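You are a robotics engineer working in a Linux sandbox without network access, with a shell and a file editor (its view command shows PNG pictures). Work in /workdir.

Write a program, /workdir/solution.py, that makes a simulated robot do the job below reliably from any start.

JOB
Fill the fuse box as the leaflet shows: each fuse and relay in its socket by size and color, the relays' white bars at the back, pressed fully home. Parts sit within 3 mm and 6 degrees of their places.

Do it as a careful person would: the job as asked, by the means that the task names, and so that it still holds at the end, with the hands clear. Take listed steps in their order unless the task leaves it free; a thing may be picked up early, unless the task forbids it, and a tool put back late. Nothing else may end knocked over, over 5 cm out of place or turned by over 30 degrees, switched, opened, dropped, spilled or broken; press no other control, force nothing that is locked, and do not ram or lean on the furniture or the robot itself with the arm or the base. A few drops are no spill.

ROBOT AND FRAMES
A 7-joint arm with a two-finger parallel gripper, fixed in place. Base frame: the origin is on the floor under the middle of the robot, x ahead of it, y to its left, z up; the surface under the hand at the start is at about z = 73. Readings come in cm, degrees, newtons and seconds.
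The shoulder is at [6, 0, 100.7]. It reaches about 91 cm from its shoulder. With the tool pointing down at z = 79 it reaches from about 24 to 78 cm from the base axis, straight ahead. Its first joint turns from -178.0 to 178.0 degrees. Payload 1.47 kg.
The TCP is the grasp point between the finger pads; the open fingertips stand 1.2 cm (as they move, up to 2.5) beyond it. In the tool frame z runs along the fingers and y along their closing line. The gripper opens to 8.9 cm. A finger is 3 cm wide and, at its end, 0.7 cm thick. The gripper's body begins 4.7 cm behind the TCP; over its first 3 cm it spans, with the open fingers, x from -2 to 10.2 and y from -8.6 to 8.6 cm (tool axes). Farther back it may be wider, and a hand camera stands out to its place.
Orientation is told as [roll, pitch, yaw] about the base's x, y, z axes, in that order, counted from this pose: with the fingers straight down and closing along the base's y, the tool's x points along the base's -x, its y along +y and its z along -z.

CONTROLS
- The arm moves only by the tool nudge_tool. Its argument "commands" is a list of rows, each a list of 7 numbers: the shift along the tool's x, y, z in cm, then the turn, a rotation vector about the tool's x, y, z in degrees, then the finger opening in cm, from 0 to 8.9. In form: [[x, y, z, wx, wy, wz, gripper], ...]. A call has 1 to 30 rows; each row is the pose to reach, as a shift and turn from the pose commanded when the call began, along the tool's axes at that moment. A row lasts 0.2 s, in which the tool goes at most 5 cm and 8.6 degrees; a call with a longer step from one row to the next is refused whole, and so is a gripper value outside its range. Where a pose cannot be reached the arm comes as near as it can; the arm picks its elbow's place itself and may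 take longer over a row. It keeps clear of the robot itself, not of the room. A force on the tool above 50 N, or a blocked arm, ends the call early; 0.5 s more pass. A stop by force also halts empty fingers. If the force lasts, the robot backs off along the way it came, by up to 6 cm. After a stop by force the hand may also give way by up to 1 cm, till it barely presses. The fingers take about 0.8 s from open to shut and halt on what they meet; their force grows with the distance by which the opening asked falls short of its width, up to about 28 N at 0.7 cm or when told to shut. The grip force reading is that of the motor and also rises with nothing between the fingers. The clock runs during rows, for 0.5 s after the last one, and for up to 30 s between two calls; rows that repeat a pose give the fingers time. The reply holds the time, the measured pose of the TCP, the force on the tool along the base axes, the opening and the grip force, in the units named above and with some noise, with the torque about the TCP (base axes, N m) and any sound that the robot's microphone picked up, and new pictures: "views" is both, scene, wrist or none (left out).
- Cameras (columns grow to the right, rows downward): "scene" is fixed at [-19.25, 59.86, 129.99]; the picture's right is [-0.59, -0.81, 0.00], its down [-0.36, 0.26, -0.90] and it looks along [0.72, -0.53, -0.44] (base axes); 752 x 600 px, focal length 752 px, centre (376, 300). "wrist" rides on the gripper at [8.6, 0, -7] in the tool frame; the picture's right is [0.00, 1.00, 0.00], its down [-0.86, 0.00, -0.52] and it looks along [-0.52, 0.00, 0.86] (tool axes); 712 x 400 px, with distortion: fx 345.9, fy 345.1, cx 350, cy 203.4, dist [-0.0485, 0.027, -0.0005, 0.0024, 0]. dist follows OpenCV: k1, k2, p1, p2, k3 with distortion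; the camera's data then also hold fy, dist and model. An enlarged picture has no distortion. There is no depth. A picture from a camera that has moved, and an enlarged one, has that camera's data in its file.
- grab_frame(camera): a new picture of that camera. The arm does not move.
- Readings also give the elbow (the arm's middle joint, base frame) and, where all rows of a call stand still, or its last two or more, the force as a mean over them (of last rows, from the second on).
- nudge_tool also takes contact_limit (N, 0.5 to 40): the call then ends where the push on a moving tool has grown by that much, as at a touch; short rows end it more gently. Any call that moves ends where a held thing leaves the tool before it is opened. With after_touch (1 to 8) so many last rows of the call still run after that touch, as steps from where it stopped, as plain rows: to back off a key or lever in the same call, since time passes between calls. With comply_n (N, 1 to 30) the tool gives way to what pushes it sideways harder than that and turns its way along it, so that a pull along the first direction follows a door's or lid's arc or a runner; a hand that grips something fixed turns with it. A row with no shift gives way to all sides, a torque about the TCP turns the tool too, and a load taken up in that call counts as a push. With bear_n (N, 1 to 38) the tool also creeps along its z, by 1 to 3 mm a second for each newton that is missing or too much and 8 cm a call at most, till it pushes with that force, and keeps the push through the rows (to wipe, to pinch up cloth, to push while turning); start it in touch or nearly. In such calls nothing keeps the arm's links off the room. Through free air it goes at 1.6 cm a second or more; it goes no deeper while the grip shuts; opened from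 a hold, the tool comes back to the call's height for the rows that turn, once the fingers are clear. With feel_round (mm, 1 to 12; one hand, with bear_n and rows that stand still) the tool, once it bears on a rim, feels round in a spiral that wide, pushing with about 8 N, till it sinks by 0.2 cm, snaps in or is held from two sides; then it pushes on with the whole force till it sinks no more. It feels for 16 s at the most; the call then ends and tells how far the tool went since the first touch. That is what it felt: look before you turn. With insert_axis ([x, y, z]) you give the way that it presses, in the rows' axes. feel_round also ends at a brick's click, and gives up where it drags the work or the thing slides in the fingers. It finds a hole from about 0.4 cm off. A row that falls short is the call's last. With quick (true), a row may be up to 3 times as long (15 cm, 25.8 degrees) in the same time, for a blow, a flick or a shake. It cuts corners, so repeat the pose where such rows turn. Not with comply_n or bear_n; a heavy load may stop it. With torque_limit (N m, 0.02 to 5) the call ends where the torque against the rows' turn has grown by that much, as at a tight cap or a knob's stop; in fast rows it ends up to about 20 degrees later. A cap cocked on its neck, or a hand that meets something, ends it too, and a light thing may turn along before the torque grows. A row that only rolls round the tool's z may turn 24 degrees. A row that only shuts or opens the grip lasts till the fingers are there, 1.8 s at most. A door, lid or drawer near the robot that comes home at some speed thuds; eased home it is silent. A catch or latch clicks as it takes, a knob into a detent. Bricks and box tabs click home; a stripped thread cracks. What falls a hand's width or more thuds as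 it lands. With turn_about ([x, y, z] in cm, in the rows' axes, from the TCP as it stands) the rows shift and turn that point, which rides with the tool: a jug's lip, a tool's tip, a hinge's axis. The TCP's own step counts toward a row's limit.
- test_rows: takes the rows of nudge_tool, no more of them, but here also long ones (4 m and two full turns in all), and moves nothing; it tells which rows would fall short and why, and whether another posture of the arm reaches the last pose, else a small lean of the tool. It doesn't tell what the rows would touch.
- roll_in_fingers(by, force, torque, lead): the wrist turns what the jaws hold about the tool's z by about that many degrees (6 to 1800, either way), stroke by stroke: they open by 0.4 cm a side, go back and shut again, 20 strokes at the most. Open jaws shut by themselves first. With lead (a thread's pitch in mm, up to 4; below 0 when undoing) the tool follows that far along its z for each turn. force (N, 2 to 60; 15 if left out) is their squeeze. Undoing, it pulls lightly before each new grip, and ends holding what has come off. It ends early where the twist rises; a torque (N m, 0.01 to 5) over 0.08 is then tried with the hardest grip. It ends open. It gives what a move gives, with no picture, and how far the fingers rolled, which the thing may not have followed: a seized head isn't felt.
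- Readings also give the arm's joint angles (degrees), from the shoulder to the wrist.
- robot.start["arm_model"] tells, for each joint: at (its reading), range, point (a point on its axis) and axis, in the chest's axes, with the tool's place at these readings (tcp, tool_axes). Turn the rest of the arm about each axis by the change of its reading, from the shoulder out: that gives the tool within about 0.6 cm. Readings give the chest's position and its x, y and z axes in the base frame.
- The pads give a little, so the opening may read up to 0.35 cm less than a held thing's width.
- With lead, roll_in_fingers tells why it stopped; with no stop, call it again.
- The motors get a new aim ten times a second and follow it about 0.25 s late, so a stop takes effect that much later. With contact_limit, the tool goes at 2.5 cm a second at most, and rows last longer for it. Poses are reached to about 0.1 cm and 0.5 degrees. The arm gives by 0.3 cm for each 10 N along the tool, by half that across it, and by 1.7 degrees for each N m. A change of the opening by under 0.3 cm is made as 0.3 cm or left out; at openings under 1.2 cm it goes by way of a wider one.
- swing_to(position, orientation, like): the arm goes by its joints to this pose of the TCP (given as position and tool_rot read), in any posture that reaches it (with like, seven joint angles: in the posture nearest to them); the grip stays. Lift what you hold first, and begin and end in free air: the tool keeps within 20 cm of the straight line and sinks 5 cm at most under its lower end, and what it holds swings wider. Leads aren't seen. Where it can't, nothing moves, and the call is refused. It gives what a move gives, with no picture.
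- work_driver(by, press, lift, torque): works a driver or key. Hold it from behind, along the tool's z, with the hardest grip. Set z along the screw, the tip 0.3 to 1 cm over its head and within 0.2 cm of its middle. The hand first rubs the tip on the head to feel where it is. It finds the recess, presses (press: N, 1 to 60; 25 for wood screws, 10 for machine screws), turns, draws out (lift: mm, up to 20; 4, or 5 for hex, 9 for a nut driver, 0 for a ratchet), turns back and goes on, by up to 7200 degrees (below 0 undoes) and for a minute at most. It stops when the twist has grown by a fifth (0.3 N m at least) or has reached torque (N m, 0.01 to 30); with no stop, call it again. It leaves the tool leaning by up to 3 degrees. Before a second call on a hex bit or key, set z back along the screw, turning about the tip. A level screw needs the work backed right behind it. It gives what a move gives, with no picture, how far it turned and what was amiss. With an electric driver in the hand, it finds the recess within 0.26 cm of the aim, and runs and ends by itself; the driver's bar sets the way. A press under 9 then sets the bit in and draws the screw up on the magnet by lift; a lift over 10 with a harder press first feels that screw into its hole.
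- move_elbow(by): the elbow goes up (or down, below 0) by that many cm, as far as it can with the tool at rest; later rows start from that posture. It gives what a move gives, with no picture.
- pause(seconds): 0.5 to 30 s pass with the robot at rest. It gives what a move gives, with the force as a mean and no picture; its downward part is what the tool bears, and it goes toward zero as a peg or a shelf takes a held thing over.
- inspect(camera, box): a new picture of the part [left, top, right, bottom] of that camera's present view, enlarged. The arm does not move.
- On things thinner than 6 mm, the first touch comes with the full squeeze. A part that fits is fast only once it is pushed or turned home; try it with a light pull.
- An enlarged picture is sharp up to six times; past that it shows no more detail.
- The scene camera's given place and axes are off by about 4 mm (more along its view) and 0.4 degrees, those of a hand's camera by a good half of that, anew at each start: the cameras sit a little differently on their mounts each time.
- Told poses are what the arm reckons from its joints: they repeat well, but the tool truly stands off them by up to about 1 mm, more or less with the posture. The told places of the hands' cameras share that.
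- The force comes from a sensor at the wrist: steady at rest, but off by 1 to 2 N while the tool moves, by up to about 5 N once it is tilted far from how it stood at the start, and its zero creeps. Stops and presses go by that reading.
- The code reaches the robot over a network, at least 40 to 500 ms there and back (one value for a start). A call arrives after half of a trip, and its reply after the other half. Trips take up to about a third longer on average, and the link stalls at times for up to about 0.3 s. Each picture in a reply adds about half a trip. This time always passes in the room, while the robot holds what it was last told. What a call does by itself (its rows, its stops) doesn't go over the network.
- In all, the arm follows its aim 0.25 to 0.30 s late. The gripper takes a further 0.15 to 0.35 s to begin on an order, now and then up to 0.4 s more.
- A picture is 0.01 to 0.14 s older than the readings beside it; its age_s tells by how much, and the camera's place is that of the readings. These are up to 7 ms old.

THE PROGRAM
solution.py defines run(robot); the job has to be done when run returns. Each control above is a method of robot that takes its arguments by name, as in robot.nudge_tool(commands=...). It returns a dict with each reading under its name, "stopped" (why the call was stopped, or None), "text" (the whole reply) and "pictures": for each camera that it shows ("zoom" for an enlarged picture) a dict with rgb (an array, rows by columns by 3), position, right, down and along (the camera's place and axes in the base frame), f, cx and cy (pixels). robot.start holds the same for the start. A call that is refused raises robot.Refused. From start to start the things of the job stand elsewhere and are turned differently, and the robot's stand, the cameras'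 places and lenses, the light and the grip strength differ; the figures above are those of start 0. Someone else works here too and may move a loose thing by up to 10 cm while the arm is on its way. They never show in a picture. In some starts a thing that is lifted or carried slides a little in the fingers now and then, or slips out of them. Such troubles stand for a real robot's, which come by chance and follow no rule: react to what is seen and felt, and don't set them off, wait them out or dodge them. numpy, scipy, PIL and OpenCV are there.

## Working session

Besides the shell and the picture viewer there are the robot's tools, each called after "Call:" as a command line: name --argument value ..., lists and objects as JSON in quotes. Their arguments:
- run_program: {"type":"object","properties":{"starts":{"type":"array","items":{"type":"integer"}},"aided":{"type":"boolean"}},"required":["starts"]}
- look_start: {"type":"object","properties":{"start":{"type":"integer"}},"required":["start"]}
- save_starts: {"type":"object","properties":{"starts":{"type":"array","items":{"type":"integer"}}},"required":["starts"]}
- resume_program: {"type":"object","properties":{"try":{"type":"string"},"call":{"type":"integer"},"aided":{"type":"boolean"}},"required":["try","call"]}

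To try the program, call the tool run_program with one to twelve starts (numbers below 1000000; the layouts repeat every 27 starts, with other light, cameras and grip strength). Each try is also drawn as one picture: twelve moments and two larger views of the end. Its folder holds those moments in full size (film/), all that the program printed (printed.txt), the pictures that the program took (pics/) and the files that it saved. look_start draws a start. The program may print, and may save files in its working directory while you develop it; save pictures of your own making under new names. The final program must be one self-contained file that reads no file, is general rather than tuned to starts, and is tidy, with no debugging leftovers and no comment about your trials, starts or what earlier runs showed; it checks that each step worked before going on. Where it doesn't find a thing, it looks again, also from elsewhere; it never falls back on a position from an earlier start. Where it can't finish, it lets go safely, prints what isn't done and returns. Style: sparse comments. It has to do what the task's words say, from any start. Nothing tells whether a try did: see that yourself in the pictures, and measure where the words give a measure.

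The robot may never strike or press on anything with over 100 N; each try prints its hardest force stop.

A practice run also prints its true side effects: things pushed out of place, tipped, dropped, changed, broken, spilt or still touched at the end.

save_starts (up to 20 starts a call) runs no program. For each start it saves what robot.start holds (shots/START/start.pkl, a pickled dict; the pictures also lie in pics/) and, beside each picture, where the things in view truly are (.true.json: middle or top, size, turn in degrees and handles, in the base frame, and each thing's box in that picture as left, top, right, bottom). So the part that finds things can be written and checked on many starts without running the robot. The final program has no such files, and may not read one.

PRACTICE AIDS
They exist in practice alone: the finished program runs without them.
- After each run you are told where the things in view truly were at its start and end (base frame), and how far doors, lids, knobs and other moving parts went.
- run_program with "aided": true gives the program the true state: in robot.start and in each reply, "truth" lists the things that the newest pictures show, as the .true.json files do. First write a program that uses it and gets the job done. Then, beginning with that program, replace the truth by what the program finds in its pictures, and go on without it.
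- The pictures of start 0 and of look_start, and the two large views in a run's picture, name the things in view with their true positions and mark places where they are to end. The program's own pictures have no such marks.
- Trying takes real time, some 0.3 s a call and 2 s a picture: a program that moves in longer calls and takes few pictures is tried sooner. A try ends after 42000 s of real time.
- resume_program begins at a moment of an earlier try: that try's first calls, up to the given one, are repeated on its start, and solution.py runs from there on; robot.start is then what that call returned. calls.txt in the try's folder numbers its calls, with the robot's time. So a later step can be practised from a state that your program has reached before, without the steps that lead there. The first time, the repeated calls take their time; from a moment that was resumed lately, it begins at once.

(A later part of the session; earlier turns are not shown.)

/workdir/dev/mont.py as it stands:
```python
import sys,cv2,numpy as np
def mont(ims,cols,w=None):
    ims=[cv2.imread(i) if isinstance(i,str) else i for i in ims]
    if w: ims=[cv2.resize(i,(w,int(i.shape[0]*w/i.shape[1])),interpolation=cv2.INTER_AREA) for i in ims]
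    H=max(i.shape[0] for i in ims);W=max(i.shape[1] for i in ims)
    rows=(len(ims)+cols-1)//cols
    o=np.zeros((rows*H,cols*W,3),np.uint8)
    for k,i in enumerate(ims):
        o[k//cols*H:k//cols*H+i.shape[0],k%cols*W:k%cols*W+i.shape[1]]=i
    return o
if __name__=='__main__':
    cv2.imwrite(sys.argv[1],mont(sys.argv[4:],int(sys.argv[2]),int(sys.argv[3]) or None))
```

Call:
run_program --starts '[0]' --aided true

```text
start 0: the program ran to its end; ended at 5 s after 10 calls; force stops 0; side effects: none; picture: runs/004_start0/film.png
truly, at the start (base frame, cm): black large relay middle [48.9, -42.5, 74.4], turned 113.0 degrees; grey large relay middle [58.5, -34.3, 75.5], turned 90.0 degrees; grey large relay middle [58.5, 28.5, 75.5], turned 180.0 degrees; black large relay middle [64.1, 22.7, 75.5], turned 180.0 degrees; blue small relay middle [71.8, -21.5, 73.8], turned -83.0 degrees; black small relay middle [41.8, 31.8, 73.8], turned -17.0 degrees; blue small relay middle [79.3, -37.1, 73.8], turned 56.0 degrees; black small relay middle [64.1, 28.5, 75.5], turned 90.0 degrees; pink cartridge fuse middle [78.6, -25.1, 73.6], turned 94.0 degrees; green cartridge fuse middle [68.4, 40.5, 73.6], turned 155.0 degrees; red cartridge fuse middle [55.1, 45.6, 73.6], turned 69.0 degrees; pink cartridge fuse middle [63.6, 42.2, 73.6], turned 50.0 degrees; yellow cartridge fuse middle [39.0, 4.9, 73.6], turned 91.0 degrees; green cartridge fuse middle [62.6, 15.7, 73.6], turned -74.0 degrees; orange maxi fuse middle [48.3, -30.7, 73.4], turned 165.0 degrees; yellow maxi fuse middle [58.5, -22.7, 75.3], turned -90.0 degrees
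truly, at the end (base frame, cm): black large relay middle [48.9, -42.5, 74.4], turned 113.0 degrees; grey large relay middle [58.5, -34.3, 75.5], turned 90.0 degrees; grey large relay middle [58.5, 28.5, 75.5], turned 180.0 degrees; black large relay middle [64.1, 22.7, 75.5], turned 180.0 degrees; blue small relay middle [71.8, -21.5, 73.8], turned -83.0 degrees; black small relay middle [41.8, 31.8, 73.8], turned -17.0 degrees; blue small relay middle [79.3, -37.1, 73.8], turned 56.0 degrees; black small relay middle [64.1, 28.5, 75.5], turned 90.0 degrees; pink cartridge fuse middle [78.6, -25.1, 73.6], turned 94.0 degrees; green cartridge fuse middle [68.4, 40.5, 73.6], turned 155.0 degrees; red cartridge fuse middle [55.1, 45.6, 73.6], turned 69.0 degrees; pink cartridge fuse middle [63.6, 42.2, 73.6], turned 50.0 degrees; yellow cartridge fuse middle [39.0, 4.9, 73.6], turned 91.0 degrees; green cartridge fuse middle [62.6, 15.7, 73.6], turned -74.0 degrees; orange maxi fuse middle [48.3, -30.7, 73.4], turned 165.0 degrees; yellow maxi fuse middle [58.5, -22.7, 75.3], turned -90.0 degrees
ort by 11.8 cm and 0.0 degrees; no clear posture reaches the last pose from here)', 'would fall short': 'row 2, 3 (row 2: the arm is stretched; short by 11.8 cm and 0.0 degrees; no clear posture reaches the last pose from here)', 'truth': [{'name': 'black large relay', 'centre': [48.9, -42.5, 74.4], 'size': [2.8, 2.8, 3.7], 'yaw': 113.0, 'tilt': 90, 'foot_top_z': [73.0, 75.8]}, {'name': 'grey large relay', 'centre': [58.5, -34.3, 75.5], 'size': [2.8, 2.8, 3.7], 'yaw': 90.0, 'tilt': 0, 'foot_top_z': [73.7, 77.4]}, {'name': 'grey large relay', 'centre': [58.5, 28.5, 75.5], 'size': [2.8, 2.8, 3.7], 'yaw': 180.0, 'tilt': 0, 'foot_top_z': [73.7, 77.4]}, {'name': 'black large relay',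 'centre': [64.1, 22.7, 75.5], 'size': [2.8, 2.8, 3.7], 'yaw': 180.0, 'tilt': 0, 'foot_top_z': [73.7, 77.4]}, {'name': 'blue small relay', 'centre': [71.8, -21.5, 73.8], 'size': [2.3, 1.6, 3.7], 'yaw': -83.0, 'tilt': 90, 'foot_top_z': [73.0, 74.5]}, {'name': 'black small relay', 'centre': [41.8, 31.8, 73.8], 'size': [2.3, 1.6, 3.7], 'yaw': -17.0, 'tilt': 90, 'foot_top_z': [73.0, 74.5]}, {'name': 'blue small relay', 'centre': [79.3, -37.1, 73.8], 'size': [2.3, 1.6, 3.7], 'yaw': 56.0, 'tilt': 90, 'foot_top_z': [73.0, 74.5]}, {'name': 'black small relay', 'centre': [64.1, 28.5, 75.5], 'size': [2.3, 1.6, 3.7], 'yaw': 90.0, 'tilt': 0, 'foot_top_z': [73.7, 77.4]}, {'name': 'pink cartridge fuse', 'centre': [78.6, -25.1, 73.6], 'size': [1.7, 1.3, 3.1], 'yaw': 94.0, 'tilt': 90, 'foot_top_z': [73.0, 74.3]}, {'name': 'green cartridge fuse', 'centre': [68.4, 40.5, 73.6], 'size': [1.7, 1.3, 3.1], 'yaw': 155.0, 'tilt': 90, 'foot_top_z': [73.0, 74.3]}, {'name': 'red cartridge fuse', 'centre': [55.1, 45.6, 73.6], 'size': [1.7, 1.3, 3.1], 'yaw': 69.0, 'tilt': 90, 'foot_top_z': [73.0, 74.3]}, {'name': 'pink cartridge fuse', 'centre': [63.6, 42.2, 73.6], 'size': [1.7, 1.3, 3.1], 'yaw': 50.0, 'tilt': 90, 'foot_top_z': [73.0, 74.3]}, {'name': 'yellow cartridge fuse', 'centre': [39.0, 4.9, 73.6], 'size': [1.7, 1.3, 3.1], 'yaw': 91.0, 'tilt': 90, 'foot_top_z': [73.0, 74.3]}, {'name': 'green cartridge fuse', 'centre': [62.6, 15.7, 73.6], 'size': [1.7, 1.3, 3.1], 'yaw': -74.0, 'tilt': 90, 'foot_top_z': [73.0, 74.3]}, {'name': 'orange maxi fuse', 'centre': [48.3, -30.7, 73.4], 'size': [2.9, 0.9, 3.4], 'yaw': 165.0, 'tilt': 90, 'foot_top_z': [73.0, 73.9]}, {'name': 'yellow maxi fuse', 'centre': [58.5, -22.7, 75.3], 'size': [2.9, 0.9, 3.4], 'yaw': -90.0, 'tilt': 0, 'foot_top_z': [73.6, 77.0]}], 'pictures':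 {}}
```

```bash
cd /workdir/runs/004_start0; ls -R . | head -60; cat calls.txt; cut -c1-700 printed.txt
```

```text
.:
calls.txt
film
film.png
out.pkl
pics
printed.txt
solution.py

./film:
00_0s.png
01_0s.png
02_0s.png
03_0s.png
04_0s.png
05_0s.png
06_5s.png
07_5s.png
08_5s.png
09_5s.png
10_5s.png
11_5s.png

./pics:
000_scene.json
000_scene.png
000_wrist.json
000_wrist.png
002_wrist.json
002_wrist.png
003_zoom.json
003_zoom.png
004_zoom.json
004_zoom.png
006_wrist.json
006_wrist.png
007_zoom.json
007_zoom.png
008_zoom.json
008_zoom.png
009_zoom.json
009_zoom.png
1 1.9 s swing_to
2 1.9 s grab_frame
3 2.0 s inspect
4 2.1 s inspect
5 4.1 s swing_to
6 4.1 s grab_frame
7 4.2 s inspect
8 4.3 s inspect
9 4.4 s inspect
10 4.5 s test_rows
dict_keys(['stopped', 'text', 'clock', 'position', 'tool_rot', 'wrist_force', 'torque', 'finger_gap', 'finger_force', 'joint angles', 'elbow', 'chest position', 'chest axes', 'truth', 'pictures', 'arm_model'])
[{'name': 'black large relay', 'centre': [48.9, -42.5, 74.4], 'size': [2.8, 2.8, 3.7], 'yaw': 113.0, 'tilt': 90, 'foot_top_z': [73.0, 75.8]}, {'name': 'grey large relay', 'centre': [58.5, -34.3, 75.5], 'size': [2.8, 2.8, 3.7], 'yaw': 90.0, 'tilt': 0, 'foot_top_z': [73.7, 77.4]}, {'name': 'grey large relay', 'centre': [58.5, 28.5, 75.5], 'size': [2.8, 2.8, 3.7], 'yaw': 180.0, 'tilt': 0, 'foot_top_z': [73.7, 77.4]}, {'name': 'black large relay', 'centre': [64.1, 22.7, 75.5], 'size': [2.8, 2.8, 3.7], 'yaw': 180.0, 'tilt': 0, 'foot_top_z': [73.7, 77.4]}, {'name': 'blue small relay', 'centre': [71.8, -21.5, 73.8], 'size': [2.3, 1.6, 3.7], 'yaw': -83.0, 'tilt': 90, 'foot_top_z': [73.0, 74.5]}, {'n
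clock: 1.9
position: [58.05, 0.02, 99.97]
tool_rot: [0.0, -29.9, -0.2]
wrist_force: [-0.2, 0.3, -0.2]
torque: [-0.03, -0.04, -0.02]
finger_gap: 8.87
finger_force: 0.1
joint angles: [69.7, -23.2, -66.3, 131.0, -40.5, 33.4, -150.9]
elbow: [7.2, -10.7, 128.5]
chest position: [-0.0, -0.01, 100.71]
chest axes: [[1.0, 0.0, 0.0], [0.0, 1.0, 0.0], [0.0, 0.0, 1.0]]
taken
1.29 times; it has an f, cx and cy of its own
{'position': array([ 4.7260e+01, -6.0000e-02,  1.0186e+02]), 'right': array([ 0.003 ,  1.    , -0.0016]), 'down': array([ 0.484, -0.   ,  0.875]), 'along': array([ 0.875 , -0.0034, -0.484 ]), 'f': 447.9, 'cx': 349.5, 'cy': 269.9, 'age_s': 0.092, 'rgb': (398, 712, 3)}
clock: 4.1
position: [54.99, -0.01, 91.99]
tool_rot: [0.1, 15.2, -0.1]
wrist_force: [0.0, -0.3, 0.1]
torque: [0.04, 0.0, -0.01]
finger_gap: 8.87
finger_force: 0.1
joint angles: [122.5, -46.4, -101.7, 96.8, -39.2, 90.1, -151.3]
elbow: [22.11, -15.69, 120.1]
chest position: [-0.0, -0.01, 100.71]
chest axes: [[1.0, 0.0001, 0.0], [-0.0001, 1.0, 0.0], [0.0, 0.0, 1.0]]
{'position': array([ 48.74,  -0.11, 100.97]), 'right': array([0.0029, 1.    , 0.001 ]), 'down': array([ 0.9612, -0.0031,  0.2757]), 'along': array([ 2.757e-01,  1.000e-04, -9.612e-01]), 'f': 1122.4, 'cx': 534.4, 'cy': 539.0, 'age_s': 0.101, 'rgb': (398, 712, 3)}
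{'position': array([ 4.8720e+01, -9.0000e-02,  1.0093e+02]), 'right': array([3.2e-03, 1.0e+00, 8.0e-04]), 'down': array([ 0.961 , -0.0033,  0.2764]), 'along': array([ 2.765e-01, -1.000e-04, -9.610e-01]), 'f': 336.4, 'cx': 352.8, 'cy': 201.7, 'age_s': 0.091, 'rgb': (398, 712, 3)}
[{'name': 'black large relay', 'centre': [48.9, -42.5, 74.4], 'size': [2.8, 2.8, 3.7], 'yaw': 113.0, 'tilt': 90, 'foot_top_z': [73.0, 75.8]}, {'name': 'grey large relay', 'centre': [58.5, -34.3, 75.5], 'size': [2.8, 2.8, 3.7], 'yaw': 90.0, 'tilt': 0, 'foot_top_z': [73.7, 77.4]}, {'name': 'grey large relay', 'centre': [58.5, 28.5, 75.5], 'size': [2.8, 2.8, 3.7], 'yaw': 180.0, 'tilt': 0, 'foot_top_z': [73.7, 77.4]}, {'name': 'black large relay', 'centre': [64.1, 22.7, 75.5], 'size': [2.8, 2.8, 3.7], 'yaw': 180.0, 'tilt': 0, 'foot_top_z': [73.7, 77.4]}, {'name': 'blue small relay', 'centre': [71.8, -21.5, 73.8], 'size': [2.3, 1.6, 3.7], 'yaw': -83.0, 'tilt': 90, 'foot_top_z': [73.0, 74.5]}, {'n
{'stopped': None, 'text': 'would fall short: row 2, 3 (row 2: the arm is stretched; short by 11.8 cm and 0.0 degrees; no clear posture reaches the last pose from here)', 'would fall short': 'row 2, 3 (row 2: the arm is stretched; short by 11.8 cm and 0.0 degrees; no clear posture reaches the last pose from here)', 'truth': [{'name': 'black large relay', 'centre': [48.9, -42.5, 74.4], 'size': [2.8, 2.8, 3.7], 'yaw': 113.0, 'tilt': 90, 'foot_top_z': [73.0, 75.8]}, {'name': 'grey large relay', 'centre': [58.5, -34.3, 75.5], 'size': [2.8, 2.8, 3.7], 'yaw': 90.0, 'tilt': 0, 'foot_top_z': [73.7, 77.4]}, {'name': 'grey large relay', 'centre': [58.5, 28.5, 75.5], 'size': [2.8, 2.8, 3.7], 'yaw': 180.
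```

View /workdir/runs/004_start0/film.png

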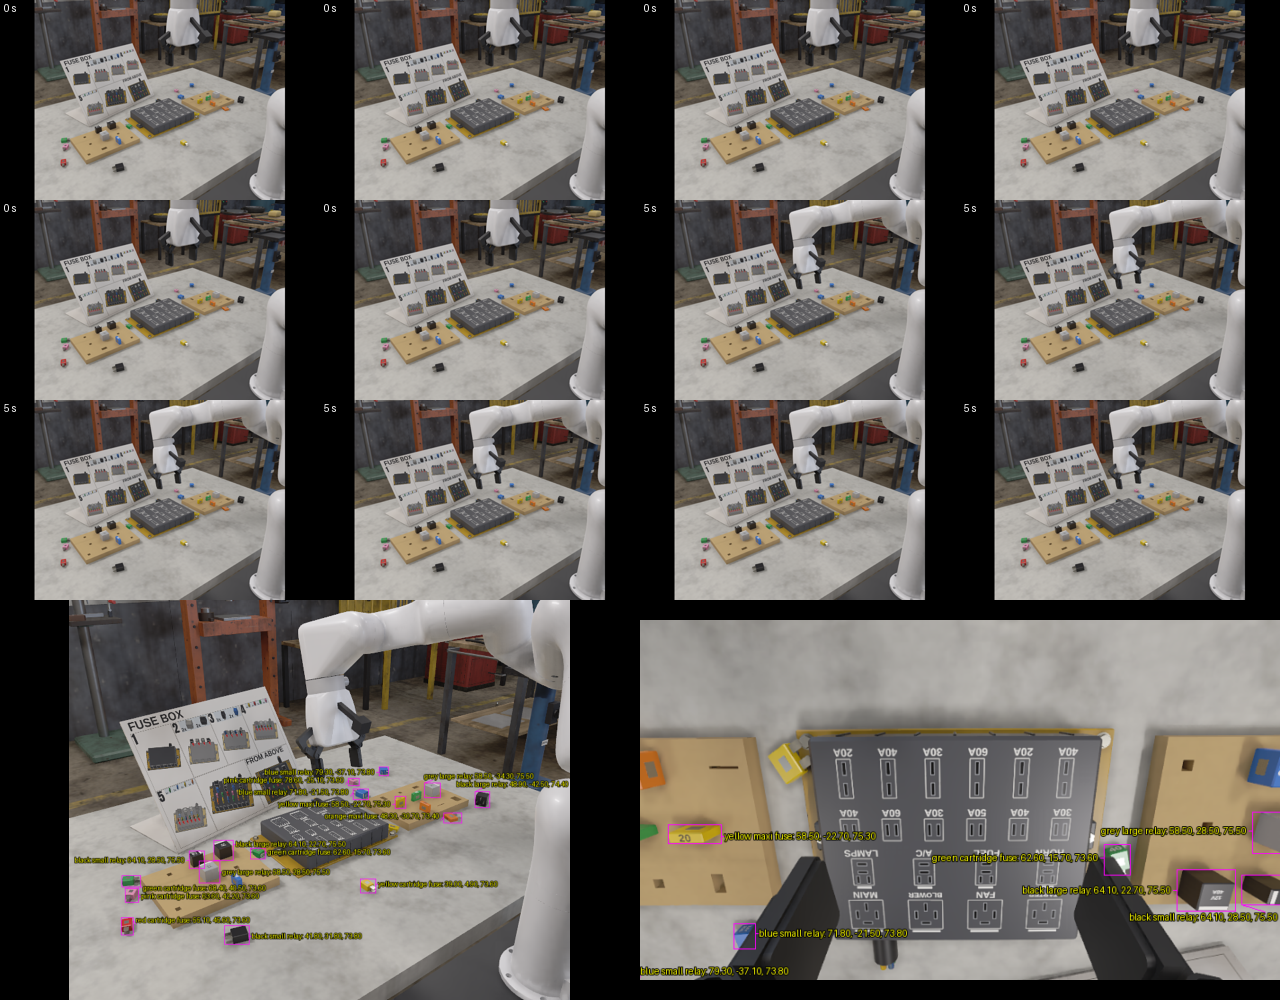

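```bash
cd /workdir; python3 -c "
import cv2,sys
sys.path.insert(0,'dev')
from mont import mont
d='runs/004_start0/pics/'
ims=[cv2.imread(d+n+'.png') for n in ['002_wrist','003_zoom','006_wrist','007_zoom','008_zoom','004_zoom']]
ims=[i[::-1,::-1] if k<5 else i[:400] for k,i in enumerate(ims)]
cv2.imwrite('v/a.png',mont(ims,2))"
```

```text
(no output)
```

View /workdir/v/a.png

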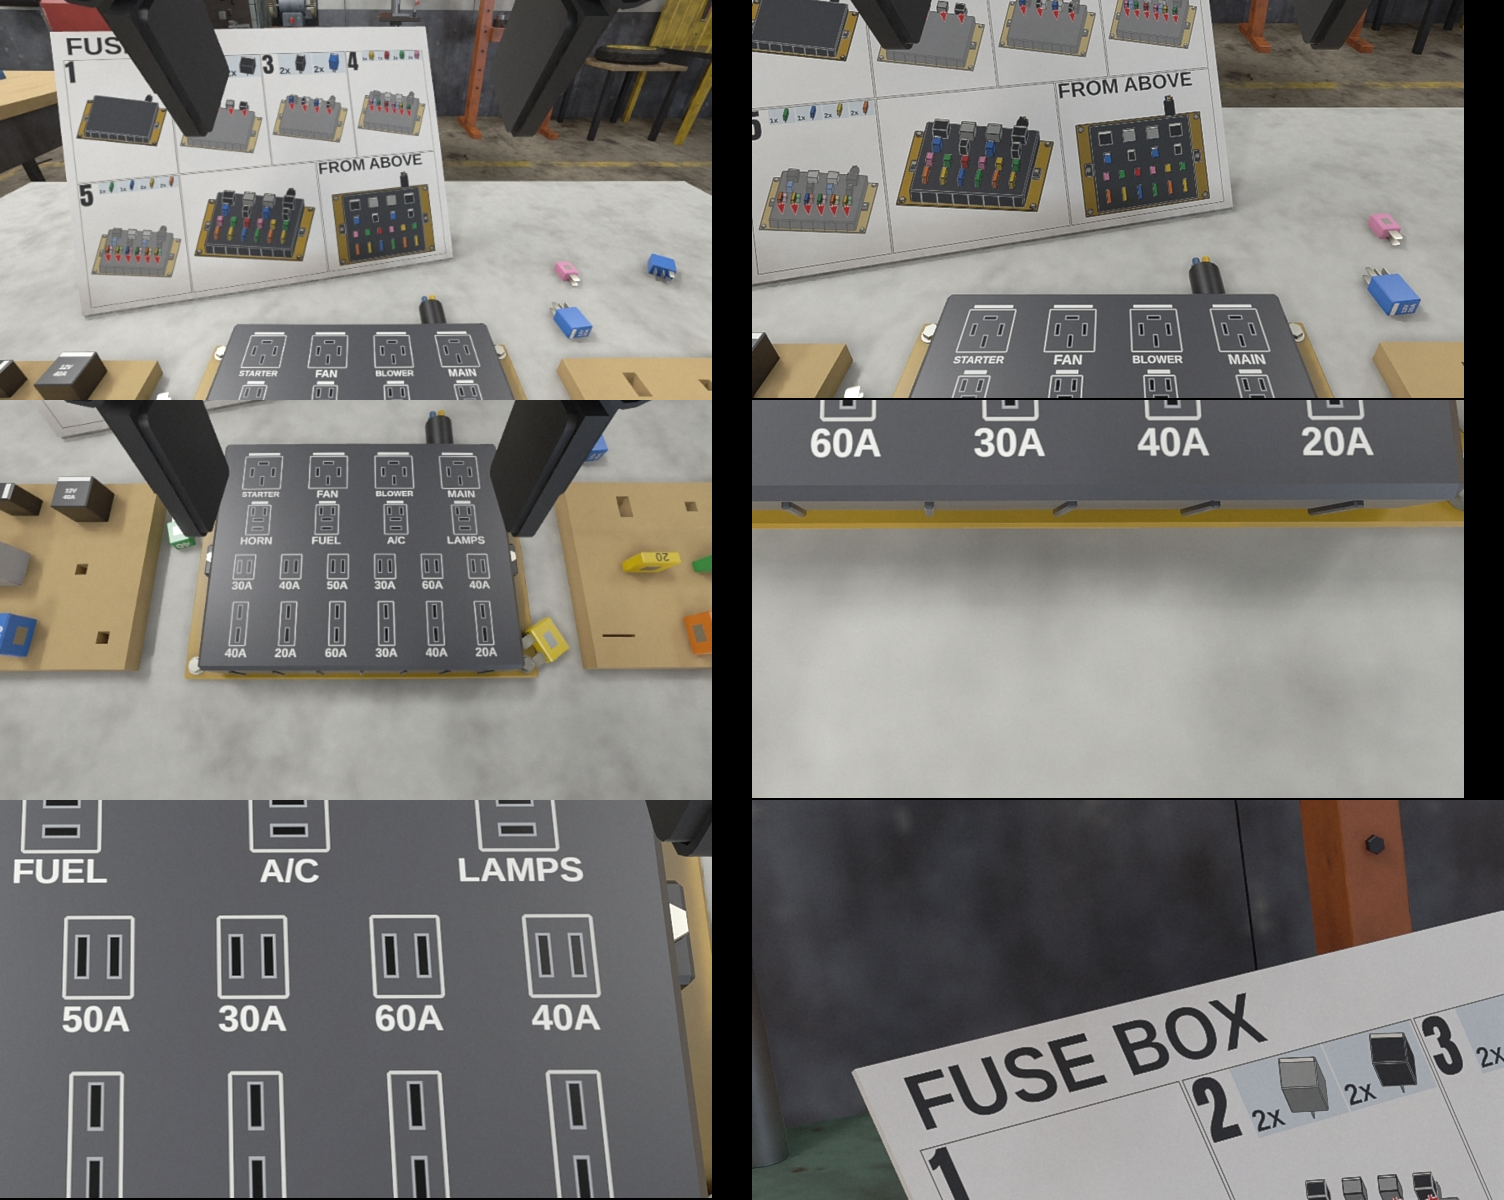

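```bash
cd /workdir; cat > dev/base0.py <<'E'
import numpy as np, pickle, cv2
from scipy.spatial.transform import Rotation as Rot
R0=np.diag([-1.,1,-1])
LOG=open('log.txt','w')
def log(*a):
    print(*a,file=LOG,flush=True)
def rpy(r,p,y): return Rot.from_euler('xyz',[r,p,y],degrees=True).as_matrix()@R0
def to_rpy(R): return Rot.from_matrix(R@R0.T).as_euler('xyz',degrees=True)
CAM=np.array([8.6,0,-7])
def proj(p,X):
    d=np.atleast_2d(X)-p['position']
    z=d@p['along'];x=d@p['right']/z;y=d@p['down']/z
    if 'dist' in p:
        k1,k2,p1,p2,k3=p['dist'];r=x*x+y*y;k=1+k1*r+k2*r*r
        x,y=x*k+2*p1*x*y+p2*(r+2*x*x),y*k+p1*(r+2*y*y)+2*p2*x*y
    return np.c_[p['f']*x+p['cx'],p.get('fy',p['f'])*y+p['cy']]
class Arm:
    def __init__(s,robot):
        s.r=robot;s.take(robot.start);s.g=min(8.9,robot.start['finger_gap']);s.rec=[]
        if robot.start['finger_force']>8: s.g=0
        P=robot.start['pictures']
        w=P.get('wrist') or robot.grab_frame(camera='wrist')['pictures']['wrist']
        s.scene=P.get('scene') or robot.grab_frame(camera='scene')['pictures']['scene']
        s.w=dict(w);s.cp=s.R.T@(w['position']-s.p);s.cR=s.R.T@np.c_[w['right'],w['down'],w['along']]
    def take(s,r):
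        if 'position' in r:
            s.p=np.array(r['position']);s.R=rpy(*r['tool_rot']);s.last=r
        return r
    def st(s,tag=''):
        r=s.last;log(tag,r['clock'],r['position'],r['tool_rot'],'F',r['wrist_force'],'T',r['torque'],'gap',r['finger_gap'],r['finger_force'],r['stopped'],{k:v for k,v in r.items() if k not in('clock','position','tool_rot','wrist_force','torque','finger_gap','finger_force','stopped','text','truth','pictures','elbow','chest position','chest axes','joint angles','arm_model')})
    def move(s,p=None,R=None,g=None,step=4.,hold=0,**k):
        p=s.p if p is None else np.array(p,float);R=s.R if R is None else R
        if g is not None:s.g=g
        d=s.R.T@(p-s.p);w=Rot.from_matrix(s.R.T@R).as_rotvec(degrees=True)
        n=int(max(1,np.ceil(np.linalg.norm(d)/step),np.ceil(np.linalg.norm(w)/8)))
        rows=[[*(d*(i+1)/n),*(w*(i+1)/n),s.g] for i in range(n)]
        rows+=[rows[-1]]*hold
        return s.take(s.r.nudge_tool(commands=[[float(x) for x in r] for r in rows],**k))
    def swing(s,p,R,**k):
        return s.take(s.r.swing_to(position=[float(x) for x in p],orientation=[float(x) for x in to_rpy(R)],**k))
    def cam(s):
        w=dict(s.w);w['position']=s.p+s.R@s.cp;M=s.R@s.cR
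        w['right'],w['down'],w['along']=M.T;return w
    def save(s,r,c,tag):
        p=dict(r['pictures'][c]);p.update(tag=tag,tp=s.p,tR=s.R,gap=s.last['finger_gap'],q=s.last['joint angles'],truth=r.get('truth'))
        s.rec.append(p);return p
    def pic(s,tag,c='wrist'): return s.save(s.r.grab_frame(camera=c),c,tag)
    def zoom(s,X,half,tag,c='wrist'):
        w=s.cam() if c=='wrist' else s.scene
        H,W=w['rgb'].shape[:2]
        u=proj(w,X)[0];h=max(half*w['f']/((np.array(X)-w['position'])@w['along']),H/12);h=min(h,H/2);hw=h*W/H
        u=np.clip(u,[hw,h],[W-hw,H-h])
        return s.save(s.r.inspect(camera=c,box=[int(u[0]-hw),int(u[1]-h),int(u[0]+hw),int(u[1]+h)]),'zoom',tag)
    def look(s,X,dist,R,off=0.):
        M=R@s.cR
        d=M[:,2]-off*M[:,1];d/=np.linalg.norm(d)
        s.move(np.array(X)-dist*d-R@s.cp,R,hold=2)
    def done(s): pickle.dump(s.rec,open('rec.pkl','wb'))
E
cat > dev/e1.py <<'E'
def run(robot):
    a=Arm(robot)
    B=np.array([60,0,77.])
    for i,(R,d) in enumerate([(rpy(0,20,0),24),(rpy(0,0,0),24),(rpy(0,10,70),26),(rpy(0,10,-70),26),(rpy(20,15,0),22)]):
        a.look(B,d,R,.15);a.st('box');a.pic('box%d'%i)
        a.zoom(B,8,'boxz%d'%i)
        if i==0:
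            for dx in(-6,0,6):
                for dy in(-6,6): a.zoom(B+[dx,dy,0],4.3,'boxq')
    a.move([50,0,100],rpy(0,0,0))
    for n,X in dict(ycart=[39,4.9,73.6],bsmall=[41.8,31.8,73.8],glarge=[58.5,28.5,75.5],blarge=[64.1,25.5,75.5],rcart=[55.1,45.6,73.6],gap=[62.6,15.7,73.6],ymaxi=[58.5,-22.7,75.3],omaxi=[48.3,-30.7,73.4],blarge2=[48.9,-42.5,74.4]).items():
        az=np.degrees(np.arctan2(X[1],X[0]-6))
        for R in (rpy(0,25,az),rpy(0,-15,az-60),rpy(0,-15,az+60)):
            a.look(X,26,R);a.st(n);a.zoom(X,2.8,n)
    for y in(-30,30):
        a.look([58.5,y,75],26,rpy(0,20,0),.15);a.zoom([58.5,y,75],9,'tray')
    for yaw,g in[(-36,8.9),(-36,3.5),(-36,0),(54,0),(144,3.5)]:
        a.move([35,20,90],rpy(0,0,yaw),g=g,hold=6);a.st('grip')
        a.zoom(a.p+[0,0,8],14,'grip','scene');a.zoom(a.p+[0,0,2],6,'gripz','scene');a.pic('gripw')
    for X in([45,0,73],[60,0,76],[55,24,74.5]):
        a.move([X[0],X[1],84],rpy(0,0,0),g=0,hold=3)
        a.move([X[0],X[1],X[2]+1.5],step=.5,contact_limit=3);a.st('touch')
        a.take(robot.pause(seconds=.5));a.st()
        for k in range(3):
            a.move(a.p+[0,0,-.1],hold=2);a.st()
        a.move([X[0],X[1],84])
    a.done()
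E
cat dev/base0.py dev/e1.py > solution.py
```

```text
(no output)
```

Call:
run_program --starts '[0]'

```text
start 0: the program ran to its end; ended at 150 s after 121 calls; force stops 0; side effects: none; picture: runs/005_start0/film.png
truly, at the start (base frame, cm): black large relay middle [48.9, -42.5, 74.4], turned 113.0 degrees; grey large relay middle [58.5, -34.3, 75.5], turned 90.0 degrees; grey large relay middle [58.5, 28.5, 75.5], turned 180.0 degrees; black large relay middle [64.1, 22.7, 75.5], turned 180.0 degrees; blue small relay middle [71.8, -21.5, 73.8], turned -83.0 degrees; black small relay middle [41.8, 31.8, 73.8], turned -17.0 degrees; blue small relay middle [79.3, -37.1, 73.8], turned 56.0 degrees; black small relay middle [64.1, 28.5, 75.5], turned 90.0 degrees; pink cartridge fuse middle [78.6, -25.1, 73.6], turned 94.0 degrees; green cartridge fuse middle [68.4, 40.5, 73.6], turned 155.0 degrees; red cartridge fuse middle [55.1, 45.6, 73.6], turned 69.0 degrees; pink cartridge fuse middle [63.6, 42.2, 73.6], turned 50.0 degrees; yellow cartridge fuse middle [39.0, 4.9, 73.6], turned 91.0 degrees; green cartridge fuse middle [62.6, 15.7, 73.6], turned -74.0 degrees; orange maxi fuse middle [48.3, -30.7, 73.4], turned 165.0 degrees; yellow maxi fuse middle [58.5, -22.7, 75.3], turned -90.0 degrees
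truly, at the end (base frame, cm): black large relay middle [48.9, -42.5, 74.4], turned 113.0 degrees; grey large relay middle [58.5, -34.3, 75.5], turned 90.0 degrees; grey large relay middle [58.5, 28.5, 75.5], turned 180.0 degrees; black large relay middle [64.1, 22.7, 75.5], turned 180.0 degrees; blue small relay middle [71.8, -21.5, 73.8], turned -83.0 degrees; black small relay middle [41.8, 31.8, 73.8], turned -17.0 degrees; blue small relay middle [79.3, -37.1, 73.8], turned 56.0 degrees; black small relay middle [64.1, 28.5, 75.5], turned 90.0 degrees; pink cartridge fuse middle [78.6, -25.1, 73.6], turned 94.0 degrees; green cartridge fuse middle [68.4, 40.5, 73.6], turned 155.0 degrees; red cartridge fuse middle [55.1, 45.6, 73.6], turned 69.0 degrees; pink cartridge fuse middle [63.6, 42.2, 73.6], turned 50.0 degrees; yellow cartridge fuse middle [39.0, 4.9, 73.6], turned 91.0 degrees; green cartridge fuse middle [62.6, 15.7, 73.6], turned -74.0 degrees; orange maxi fuse middle [48.3, -30.7, 73.4], turned 165.0 degrees; yellow maxi fuse middle [58.5, -22.7, 75.3], turned -90.0 degrees
```

```bash
cd /workdir; d=$(ls -d runs/*|tail -1); echo $d; cut -c1-250 $d/log.txt | sed -n '1,8p;33,60p'
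```

```text
runs/005_start0
box 3.4 [64.43, 0.15, 91.44] [-0.1, 20.1, -0.1] F [0.2, 0.1, 0.1] T [-0.01, 0.01, 0.0] gap 8.87 0.0 None {'mean force': [0.48, -0.49, 0.07], "joints allow a turn about the tool's z of": [340.0, -20.0]}
box 5.8 [59.15, 0.01, 92.22] [0.0, -0.2, 0.0] F [0.1, -0.1, 0.1] T [0.01, 0.02, 0.0] gap 8.87 0.0 None {'mean force': [-0.26, 0.35, 0.02], "joints allow a turn about the tool's z of": [340.0, -40.0]}
box 7.8 [59.83, 0.75, 93.18] [-1.3, 5.6, 40.2] F [-0.1, -0.1, 0.0] T [0.0, -0.02, 0.01] gap 8.87 0.1 None {'out of reach, approached as far as the arm can': 'row 6 (row 6: joint 7 at its end (1 is at the shoulder); short by 0.3 cm and 7.0 degrees)', 
box 11.8 [60.58, -1.26, 94.09] [-0.2, 9.8, -70.2] F [0.1, -0.1, 0.1] T [0.0, 0.01, -0.01] gap 8.87 0.0 None {'mean force': [0.01, 0.17, 0.17], "joints allow a turn about the tool's z of": [250.0, -100.0]}
box 14.8 [63.2, -4.45, 89.09] [20.2, 15.2, -0.2] F [0.1, 0.0, 0.4] T [-0.02, -0.01, 0.01] gap 8.87 0.0 None {'mean force': [0.17, 0.06, 0.14], "joints allow a turn about the tool's z of": [330.0, -20.0]}
ycart 18.4 [40.74, 5.35, 89.66] [-0.1, 25.4, 8.5] F [0.2, 0.2, 0.1] T [-0.03, 0.02, 0.01] gap 8.87 0.0 None {'mean force': [-0.21, 0.15, -0.09], "joints allow a turn about the tool's z of": [350.0, -60.0]}
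ycart 21.3 [33.66, 11.84, 87.03] [0.0, -14.9, -51.6] F [-0.1, -0.2, 0.1] T [0.03, -0.02, -0.01] gap 8.87 0.0 None {'mean force': [-0.23, 0.07, -0.21], "joints allow a turn about the tool's z of": [280.0, -140.0]}
ycart 24.8 [35.29, -0.26, 87.1] [-0.2, -14.8, 45.5] F [-0.2, 0.3, 0.1] T [-0.05, -0.03, -0.02] gap 8.87 0.2 None {'out of reach, approached as far as the arm can': 'row 14 (row 14: joint 2, 7 at its end (1 is at the shoulder); short by 1.1 cm and 8.0
grip 102.0 [34.97, 20.05, 89.97] [0.2, 0.1, -36.3] F [0.3, 0.1, -0.1] T [-0.01, 0.05, -0.01] gap 8.87 0.0 None {'mean force': [-0.11, -0.06, -0.1], "joints allow a turn about the tool's z of": [270.0, -120.0]}
grip 104.3 [34.97, 20.07, 90.07] [-0.4, 0.1, -35.8] F [0.4, 0.0, -0.2] T [-0.01, 0.05, -0.01] gap 3.43 0.0 None {'mean force': [0.31, -0.05, -0.15], "joints allow a turn about the tool's z of": [270.0, -120.0]}
grip 106.6 [35.06, 20.01, 89.96] [0.1, 0.1, -36.2] F [0.1, 0.1, 0.0] T [-0.02, 0.01, 0.0] gap 0.0 22.8 None {'mean force': [0.12, 0.11, -0.03], "joints allow a turn about the tool's z of": [270.0, -120.0]}
grip 111.1 [34.96, 19.95, 89.96] [-0.1, -0.1, 54.1] F [0.1, 0.0, 0.0] T [0.0, 0.01, 0.0] gap 0.0 22.3 None {'mean force': [0.13, -0.02, -0.01], "joints allow a turn about the tool's z of": [360.0, -30.0]}
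grip 113.3 [35.0, 20.01, 90.05] [-0.2, -0.1, 92.1] F [-0.1, 0.1, -0.4] T [-0.02, -0.02, -0.01] gap 3.47 0.1 None {'out of reach, approached as far as the arm can': 'row 6 (row 6: joint 2, 7 at its end (1 is at the shoulder); short by 0.0 cm and 7.0 d
touch 121.8 [45.02, 0.05, 75.48] [-0.1, 0.3, -0.2] F [-0.2, 0.0, 0.9] T [0.0, 0.05, 0.0] gap 0.0 23.2 stopped in row 20: the force on the tool changed by as much as was asked; the commanded pose now lies on the row's line, as far along as the tool go
 122.9 [45.04, 0.05, 75.48] [-0.1, 0.3, -0.2] F [0.1, 0.4, 0.4] T [-0.05, 0.01, 0.0] gap 0.0 22.0 None {'mean force': [0.03, 0.15, 0.5]}
 124.1 [45.04, 0.05, 75.48] [-0.1, 0.2, -0.2] F [-0.1, 0.0, 2.8] T [-0.01, 0.03, 0.0] gap 0.0 22.1 None {'mean force': [-0.4, -0.05, 2.51], "joints allow a turn about the tool's z of": [300.0, -40.0]}
 125.3 [45.04, 0.05, 75.47] [-0.1, 0.1, -0.2] F [-1.2, -0.4, 4.9] T [-0.01, -0.02, 0.0] gap 0.0 22.3 None {'mean force': [-1.22, -0.35, 4.84], "joints allow a turn about the tool's z of": [300.0, -40.0]}
 126.5 [45.03, 0.05, 75.47] [-0.1, 0.0, -0.2] F [-2.0, -0.5, 7.0] T [-0.02, -0.03, -0.01] gap 0.0 22.7 None {'mean force': [-2.04, -0.54, 6.99], "joints allow a turn about the tool's z of": [300.0, -40.0]}
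touch 132.4 [60.01, 0.02, 79.68] [-0.1, 0.1, -0.2] F [0.4, 0.4, 1.2] T [0.02, 0.0, 0.01] gap 0.0 22.6 stopped in row 11: the force on the tool changed by as much as was asked; the commanded pose now lies on the row's line, as far along as the tool go
 133.5 [60.01, 0.0, 79.68] [-0.1, 0.1, -0.2] F [0.0, 0.3, 0.5] T [-0.04, 0.04, 0.0] gap 0.0 23.0 None {'mean force': [0.2, 0.28, 0.79]}
 134.7 [60.01, 0.0, 79.68] [-0.1, 0.0, -0.2] F [0.3, 0.0, 2.6] T [0.0, 0.04, 0.0] gap 0.0 22.4 None {'mean force': [-0.03, 0.07, 2.51], "joints allow a turn about the tool's z of": [310.0, -30.0]}
 135.9 [60.01, -0.01, 79.68] [-0.1, 0.0, -0.2] F [-0.6, -0.2, 4.6] T [-0.02, 0.05, -0.01] gap 0.0 22.9 None {'mean force': [-0.8, -0.24, 4.51], "joints allow a turn about the tool's z of": [310.0, -30.0]}
 137.1 [60.01, -0.01, 79.68] [-0.1, 0.0, -0.2] F [-1.2, -0.5, 6.5] T [0.0, 0.09, -0.01] gap 0.0 22.9 None {'mean force': [-1.46, -0.42, 6.19], "joints allow a turn about the tool's z of": [310.0, -30.0]}
touch 144.2 [55.03, 24.0, 78.25] [0.2, -0.1, 0.2] F [0.2, 0.1, 0.2] T [-0.02, 0.04, -0.01] gap 0.0 22.7 stopped in row 14: the force on the tool changed by as much as was asked; the commanded pose now lies on the row's line, as far along as the tool 
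 145.2 [55.02, 23.96, 78.32] [0.2, -0.1, 0.2] F [0.4, 0.2, 0.1] T [-0.03, 0.07, -0.02] gap 0.0 22.9 None {'mean force': [0.44, -0.01, 0.12]}
 146.4 [55.0, 24.01, 78.23] [0.2, -0.1, 0.2] F [0.6, 0.1, 0.5] T [-0.02, 0.09, 0.0] gap 0.0 22.3 None {'mean force': [0.33, -0.02, 0.17], "joints allow a turn about the tool's z of": [310.0, -60.0]}
 147.7 [55.03, 23.96, 78.12] [0.2, -0.1, 0.2] F [0.5, -0.1, 0.2] T [0.01, 0.08, -0.01] gap 0.0 23.0 None {'mean force': [0.39, 0.03, 0.24], "joints allow a turn about the tool's z of": [280.0, -60.0]}
 148.9 [55.0, 23.96, 78.03] [0.2, -0.1, 0.2] F [0.3, 0.2, 0.3] T [-0.03, 0.04, 0.0] gap 0.0 22.7 None {'mean force': [0.28, 0.1, 0.34], "joints allow a turn about the tool's z of": [280.0, -60.0]}
```

```bash
cd /workdir; cat > dev/show.py <<'E'
import sys,pickle,cv2,re,numpy as np
sys.path.insert(0,'dev')
from mont import mont
rec=pickle.load(open(sys.argv[1]+'/rec.pkl','rb'))
ims=[]
for i,p in enumerate(rec):
    if re.fullmatch(sys.argv[2],p['tag']):
        im=p['rgb'][...,::-1].copy()
        if len(sys.argv)>5:
            c=int(sys.argv[5]);im=im[:,c:-c].copy()
        cv2.putText(im,f"{i} {p['tag']}",(5,18),0,.6,(0,0,255),2);ims.append(im)
cv2.imwrite('v/a.jpg',mont(ims,int(sys.argv[3]),int(sys.argv[4]) or None),[1,92])
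E
python3 dev/show.py runs/005_start0 'ycart|bsmall|glarge|blarge|gap|ymaxi|omaxi|blarge2' 6 330 150
```

```text
(no output)
```

View /workdir/v/a.jpg

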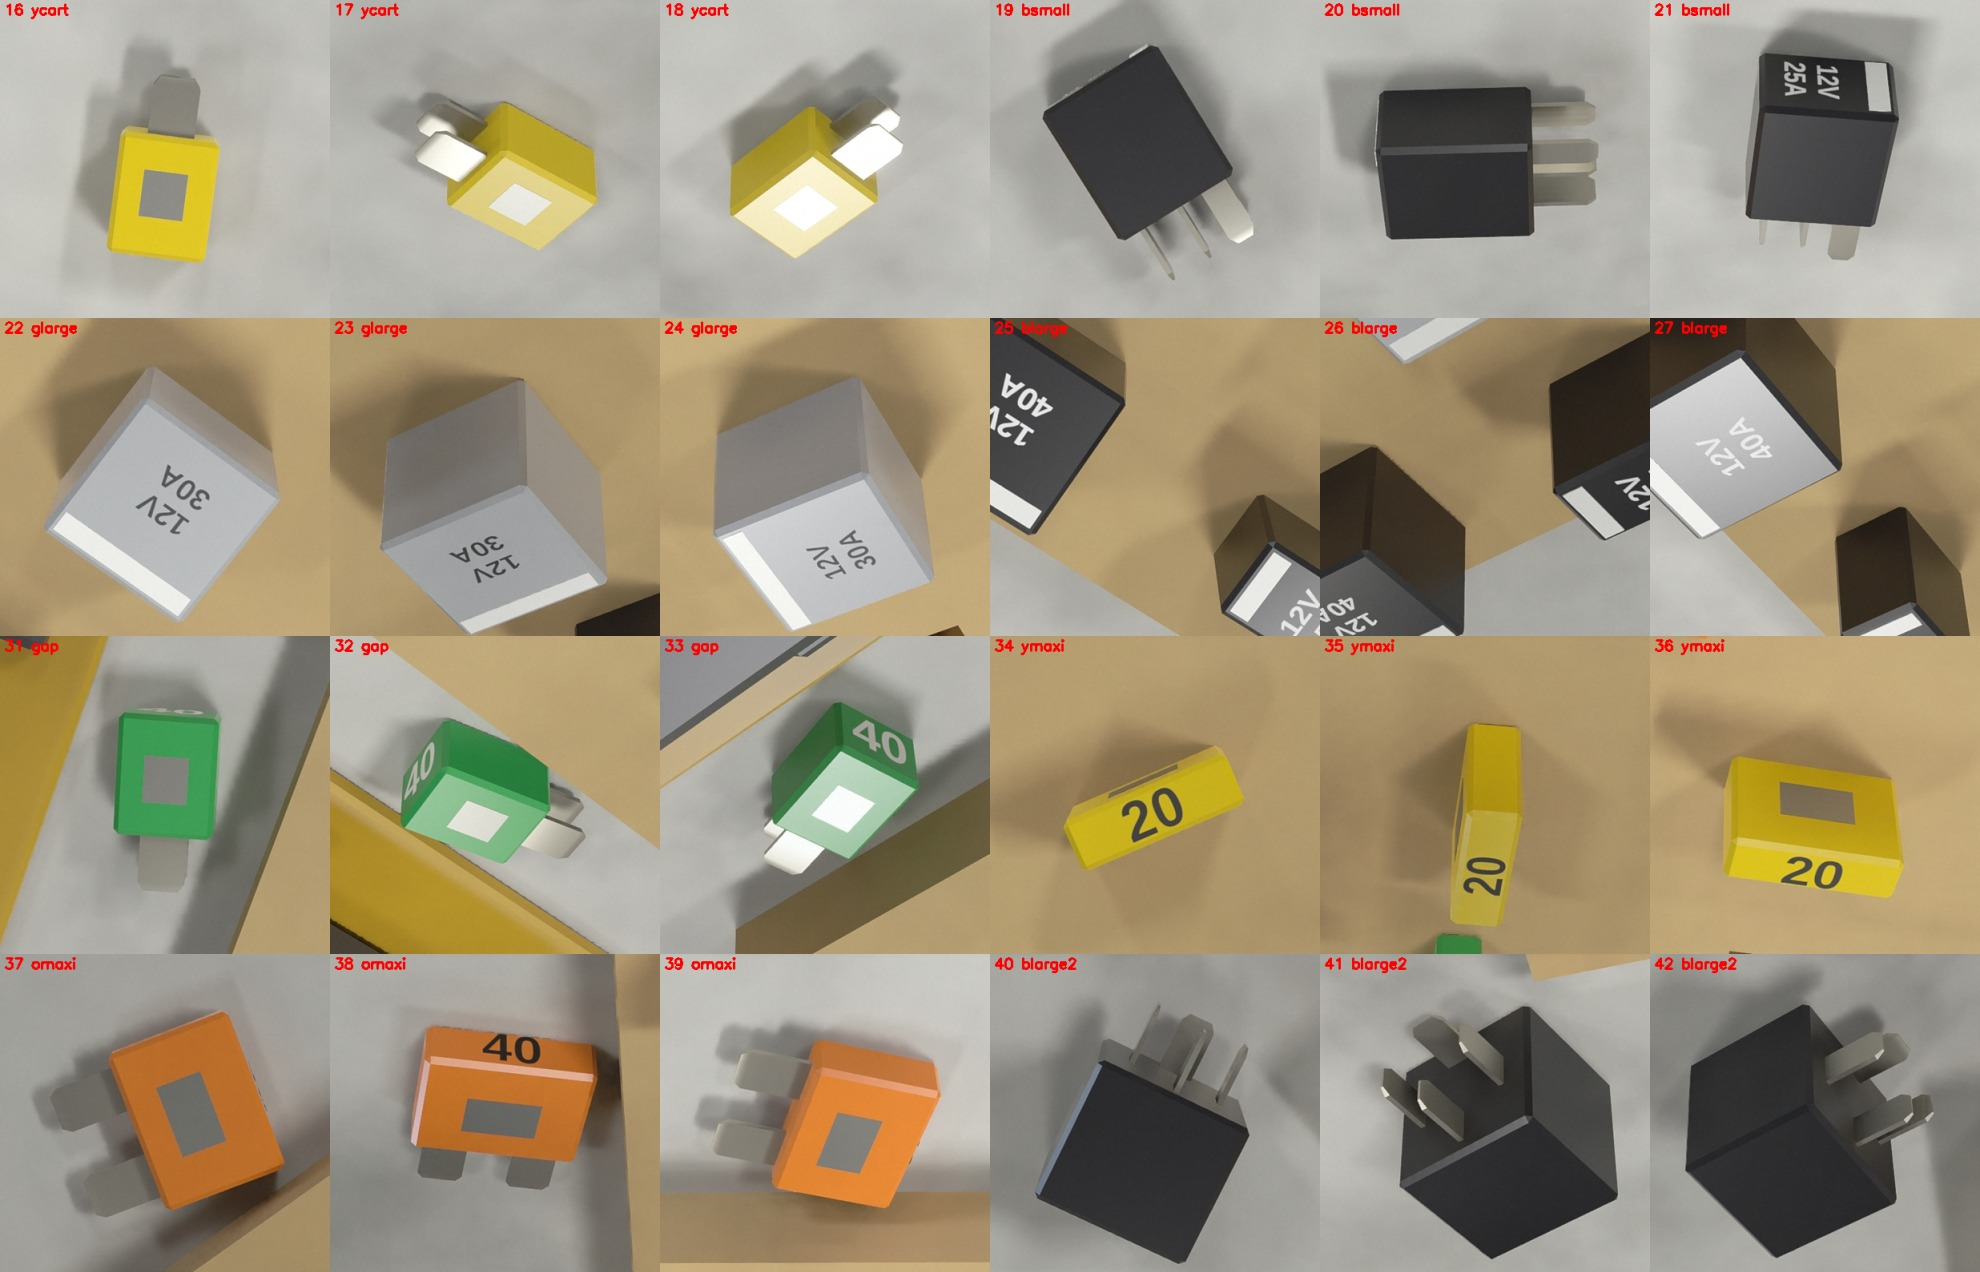

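```bash
cd /workdir; python3 - <<'E'
import pickle,cv2,sys,numpy as np
sys.path.insert(0,'dev')
from mont import mont
import os; os.chdir('/tmp'); sys.path.insert(0,'/workdir/dev')
from base0 import proj
os.chdir('/workdir')
rec=pickle.load(open('runs/005_start0/rec.pkl','rb'))
G=[p for p in rec if p['tag']=='grip']
ims=[]
for k,ax in((0,1),(1,1),(2,1),(3,0)):
    p=G[k];S=28
    u,v=np.meshgrid(np.arange(-10 if ax else -7,10 if ax else 13,1/S),np.arange(-20,4,1/S))
    X=np.zeros(u.shape+(3,));X[...,ax]=u;X[...,2]=v
    W=X.reshape(-1,3)@p['tR'].T+p['tp']
    uv=proj(p,W).reshape(u.shape+(2,)).astype('f4')
    im=cv2.remap(p['rgb'][...,::-1],uv,None,cv2.INTER_CUBIC)
    im=(255*(im/255.)**.6).astype('u1')
    for x in range(int(u[0,0]),14,1):
        if x%2==0:
            c=int((x-u[0,0])*S);im[::4,min(c,im.shape[1]-1)]=(0,255,0);cv2.putText(im,str(x),(c,12),0,.4,(0,0,255))
    for z in range(-20,4,2):
        c=int((z+20)*S);im[c,::4]=(0,255,0);cv2.putText(im,str(z),(0,c),0,.4,(0,0,255))
    ims.append(im)
cv2.imwrite('v/a.jpg',mont(ims,4))
E
cp v/a.jpg v/b.jpg; python3 dev/show.py runs/005_start0 'tray|gripw' 3 560
```

```text
(no output)
```

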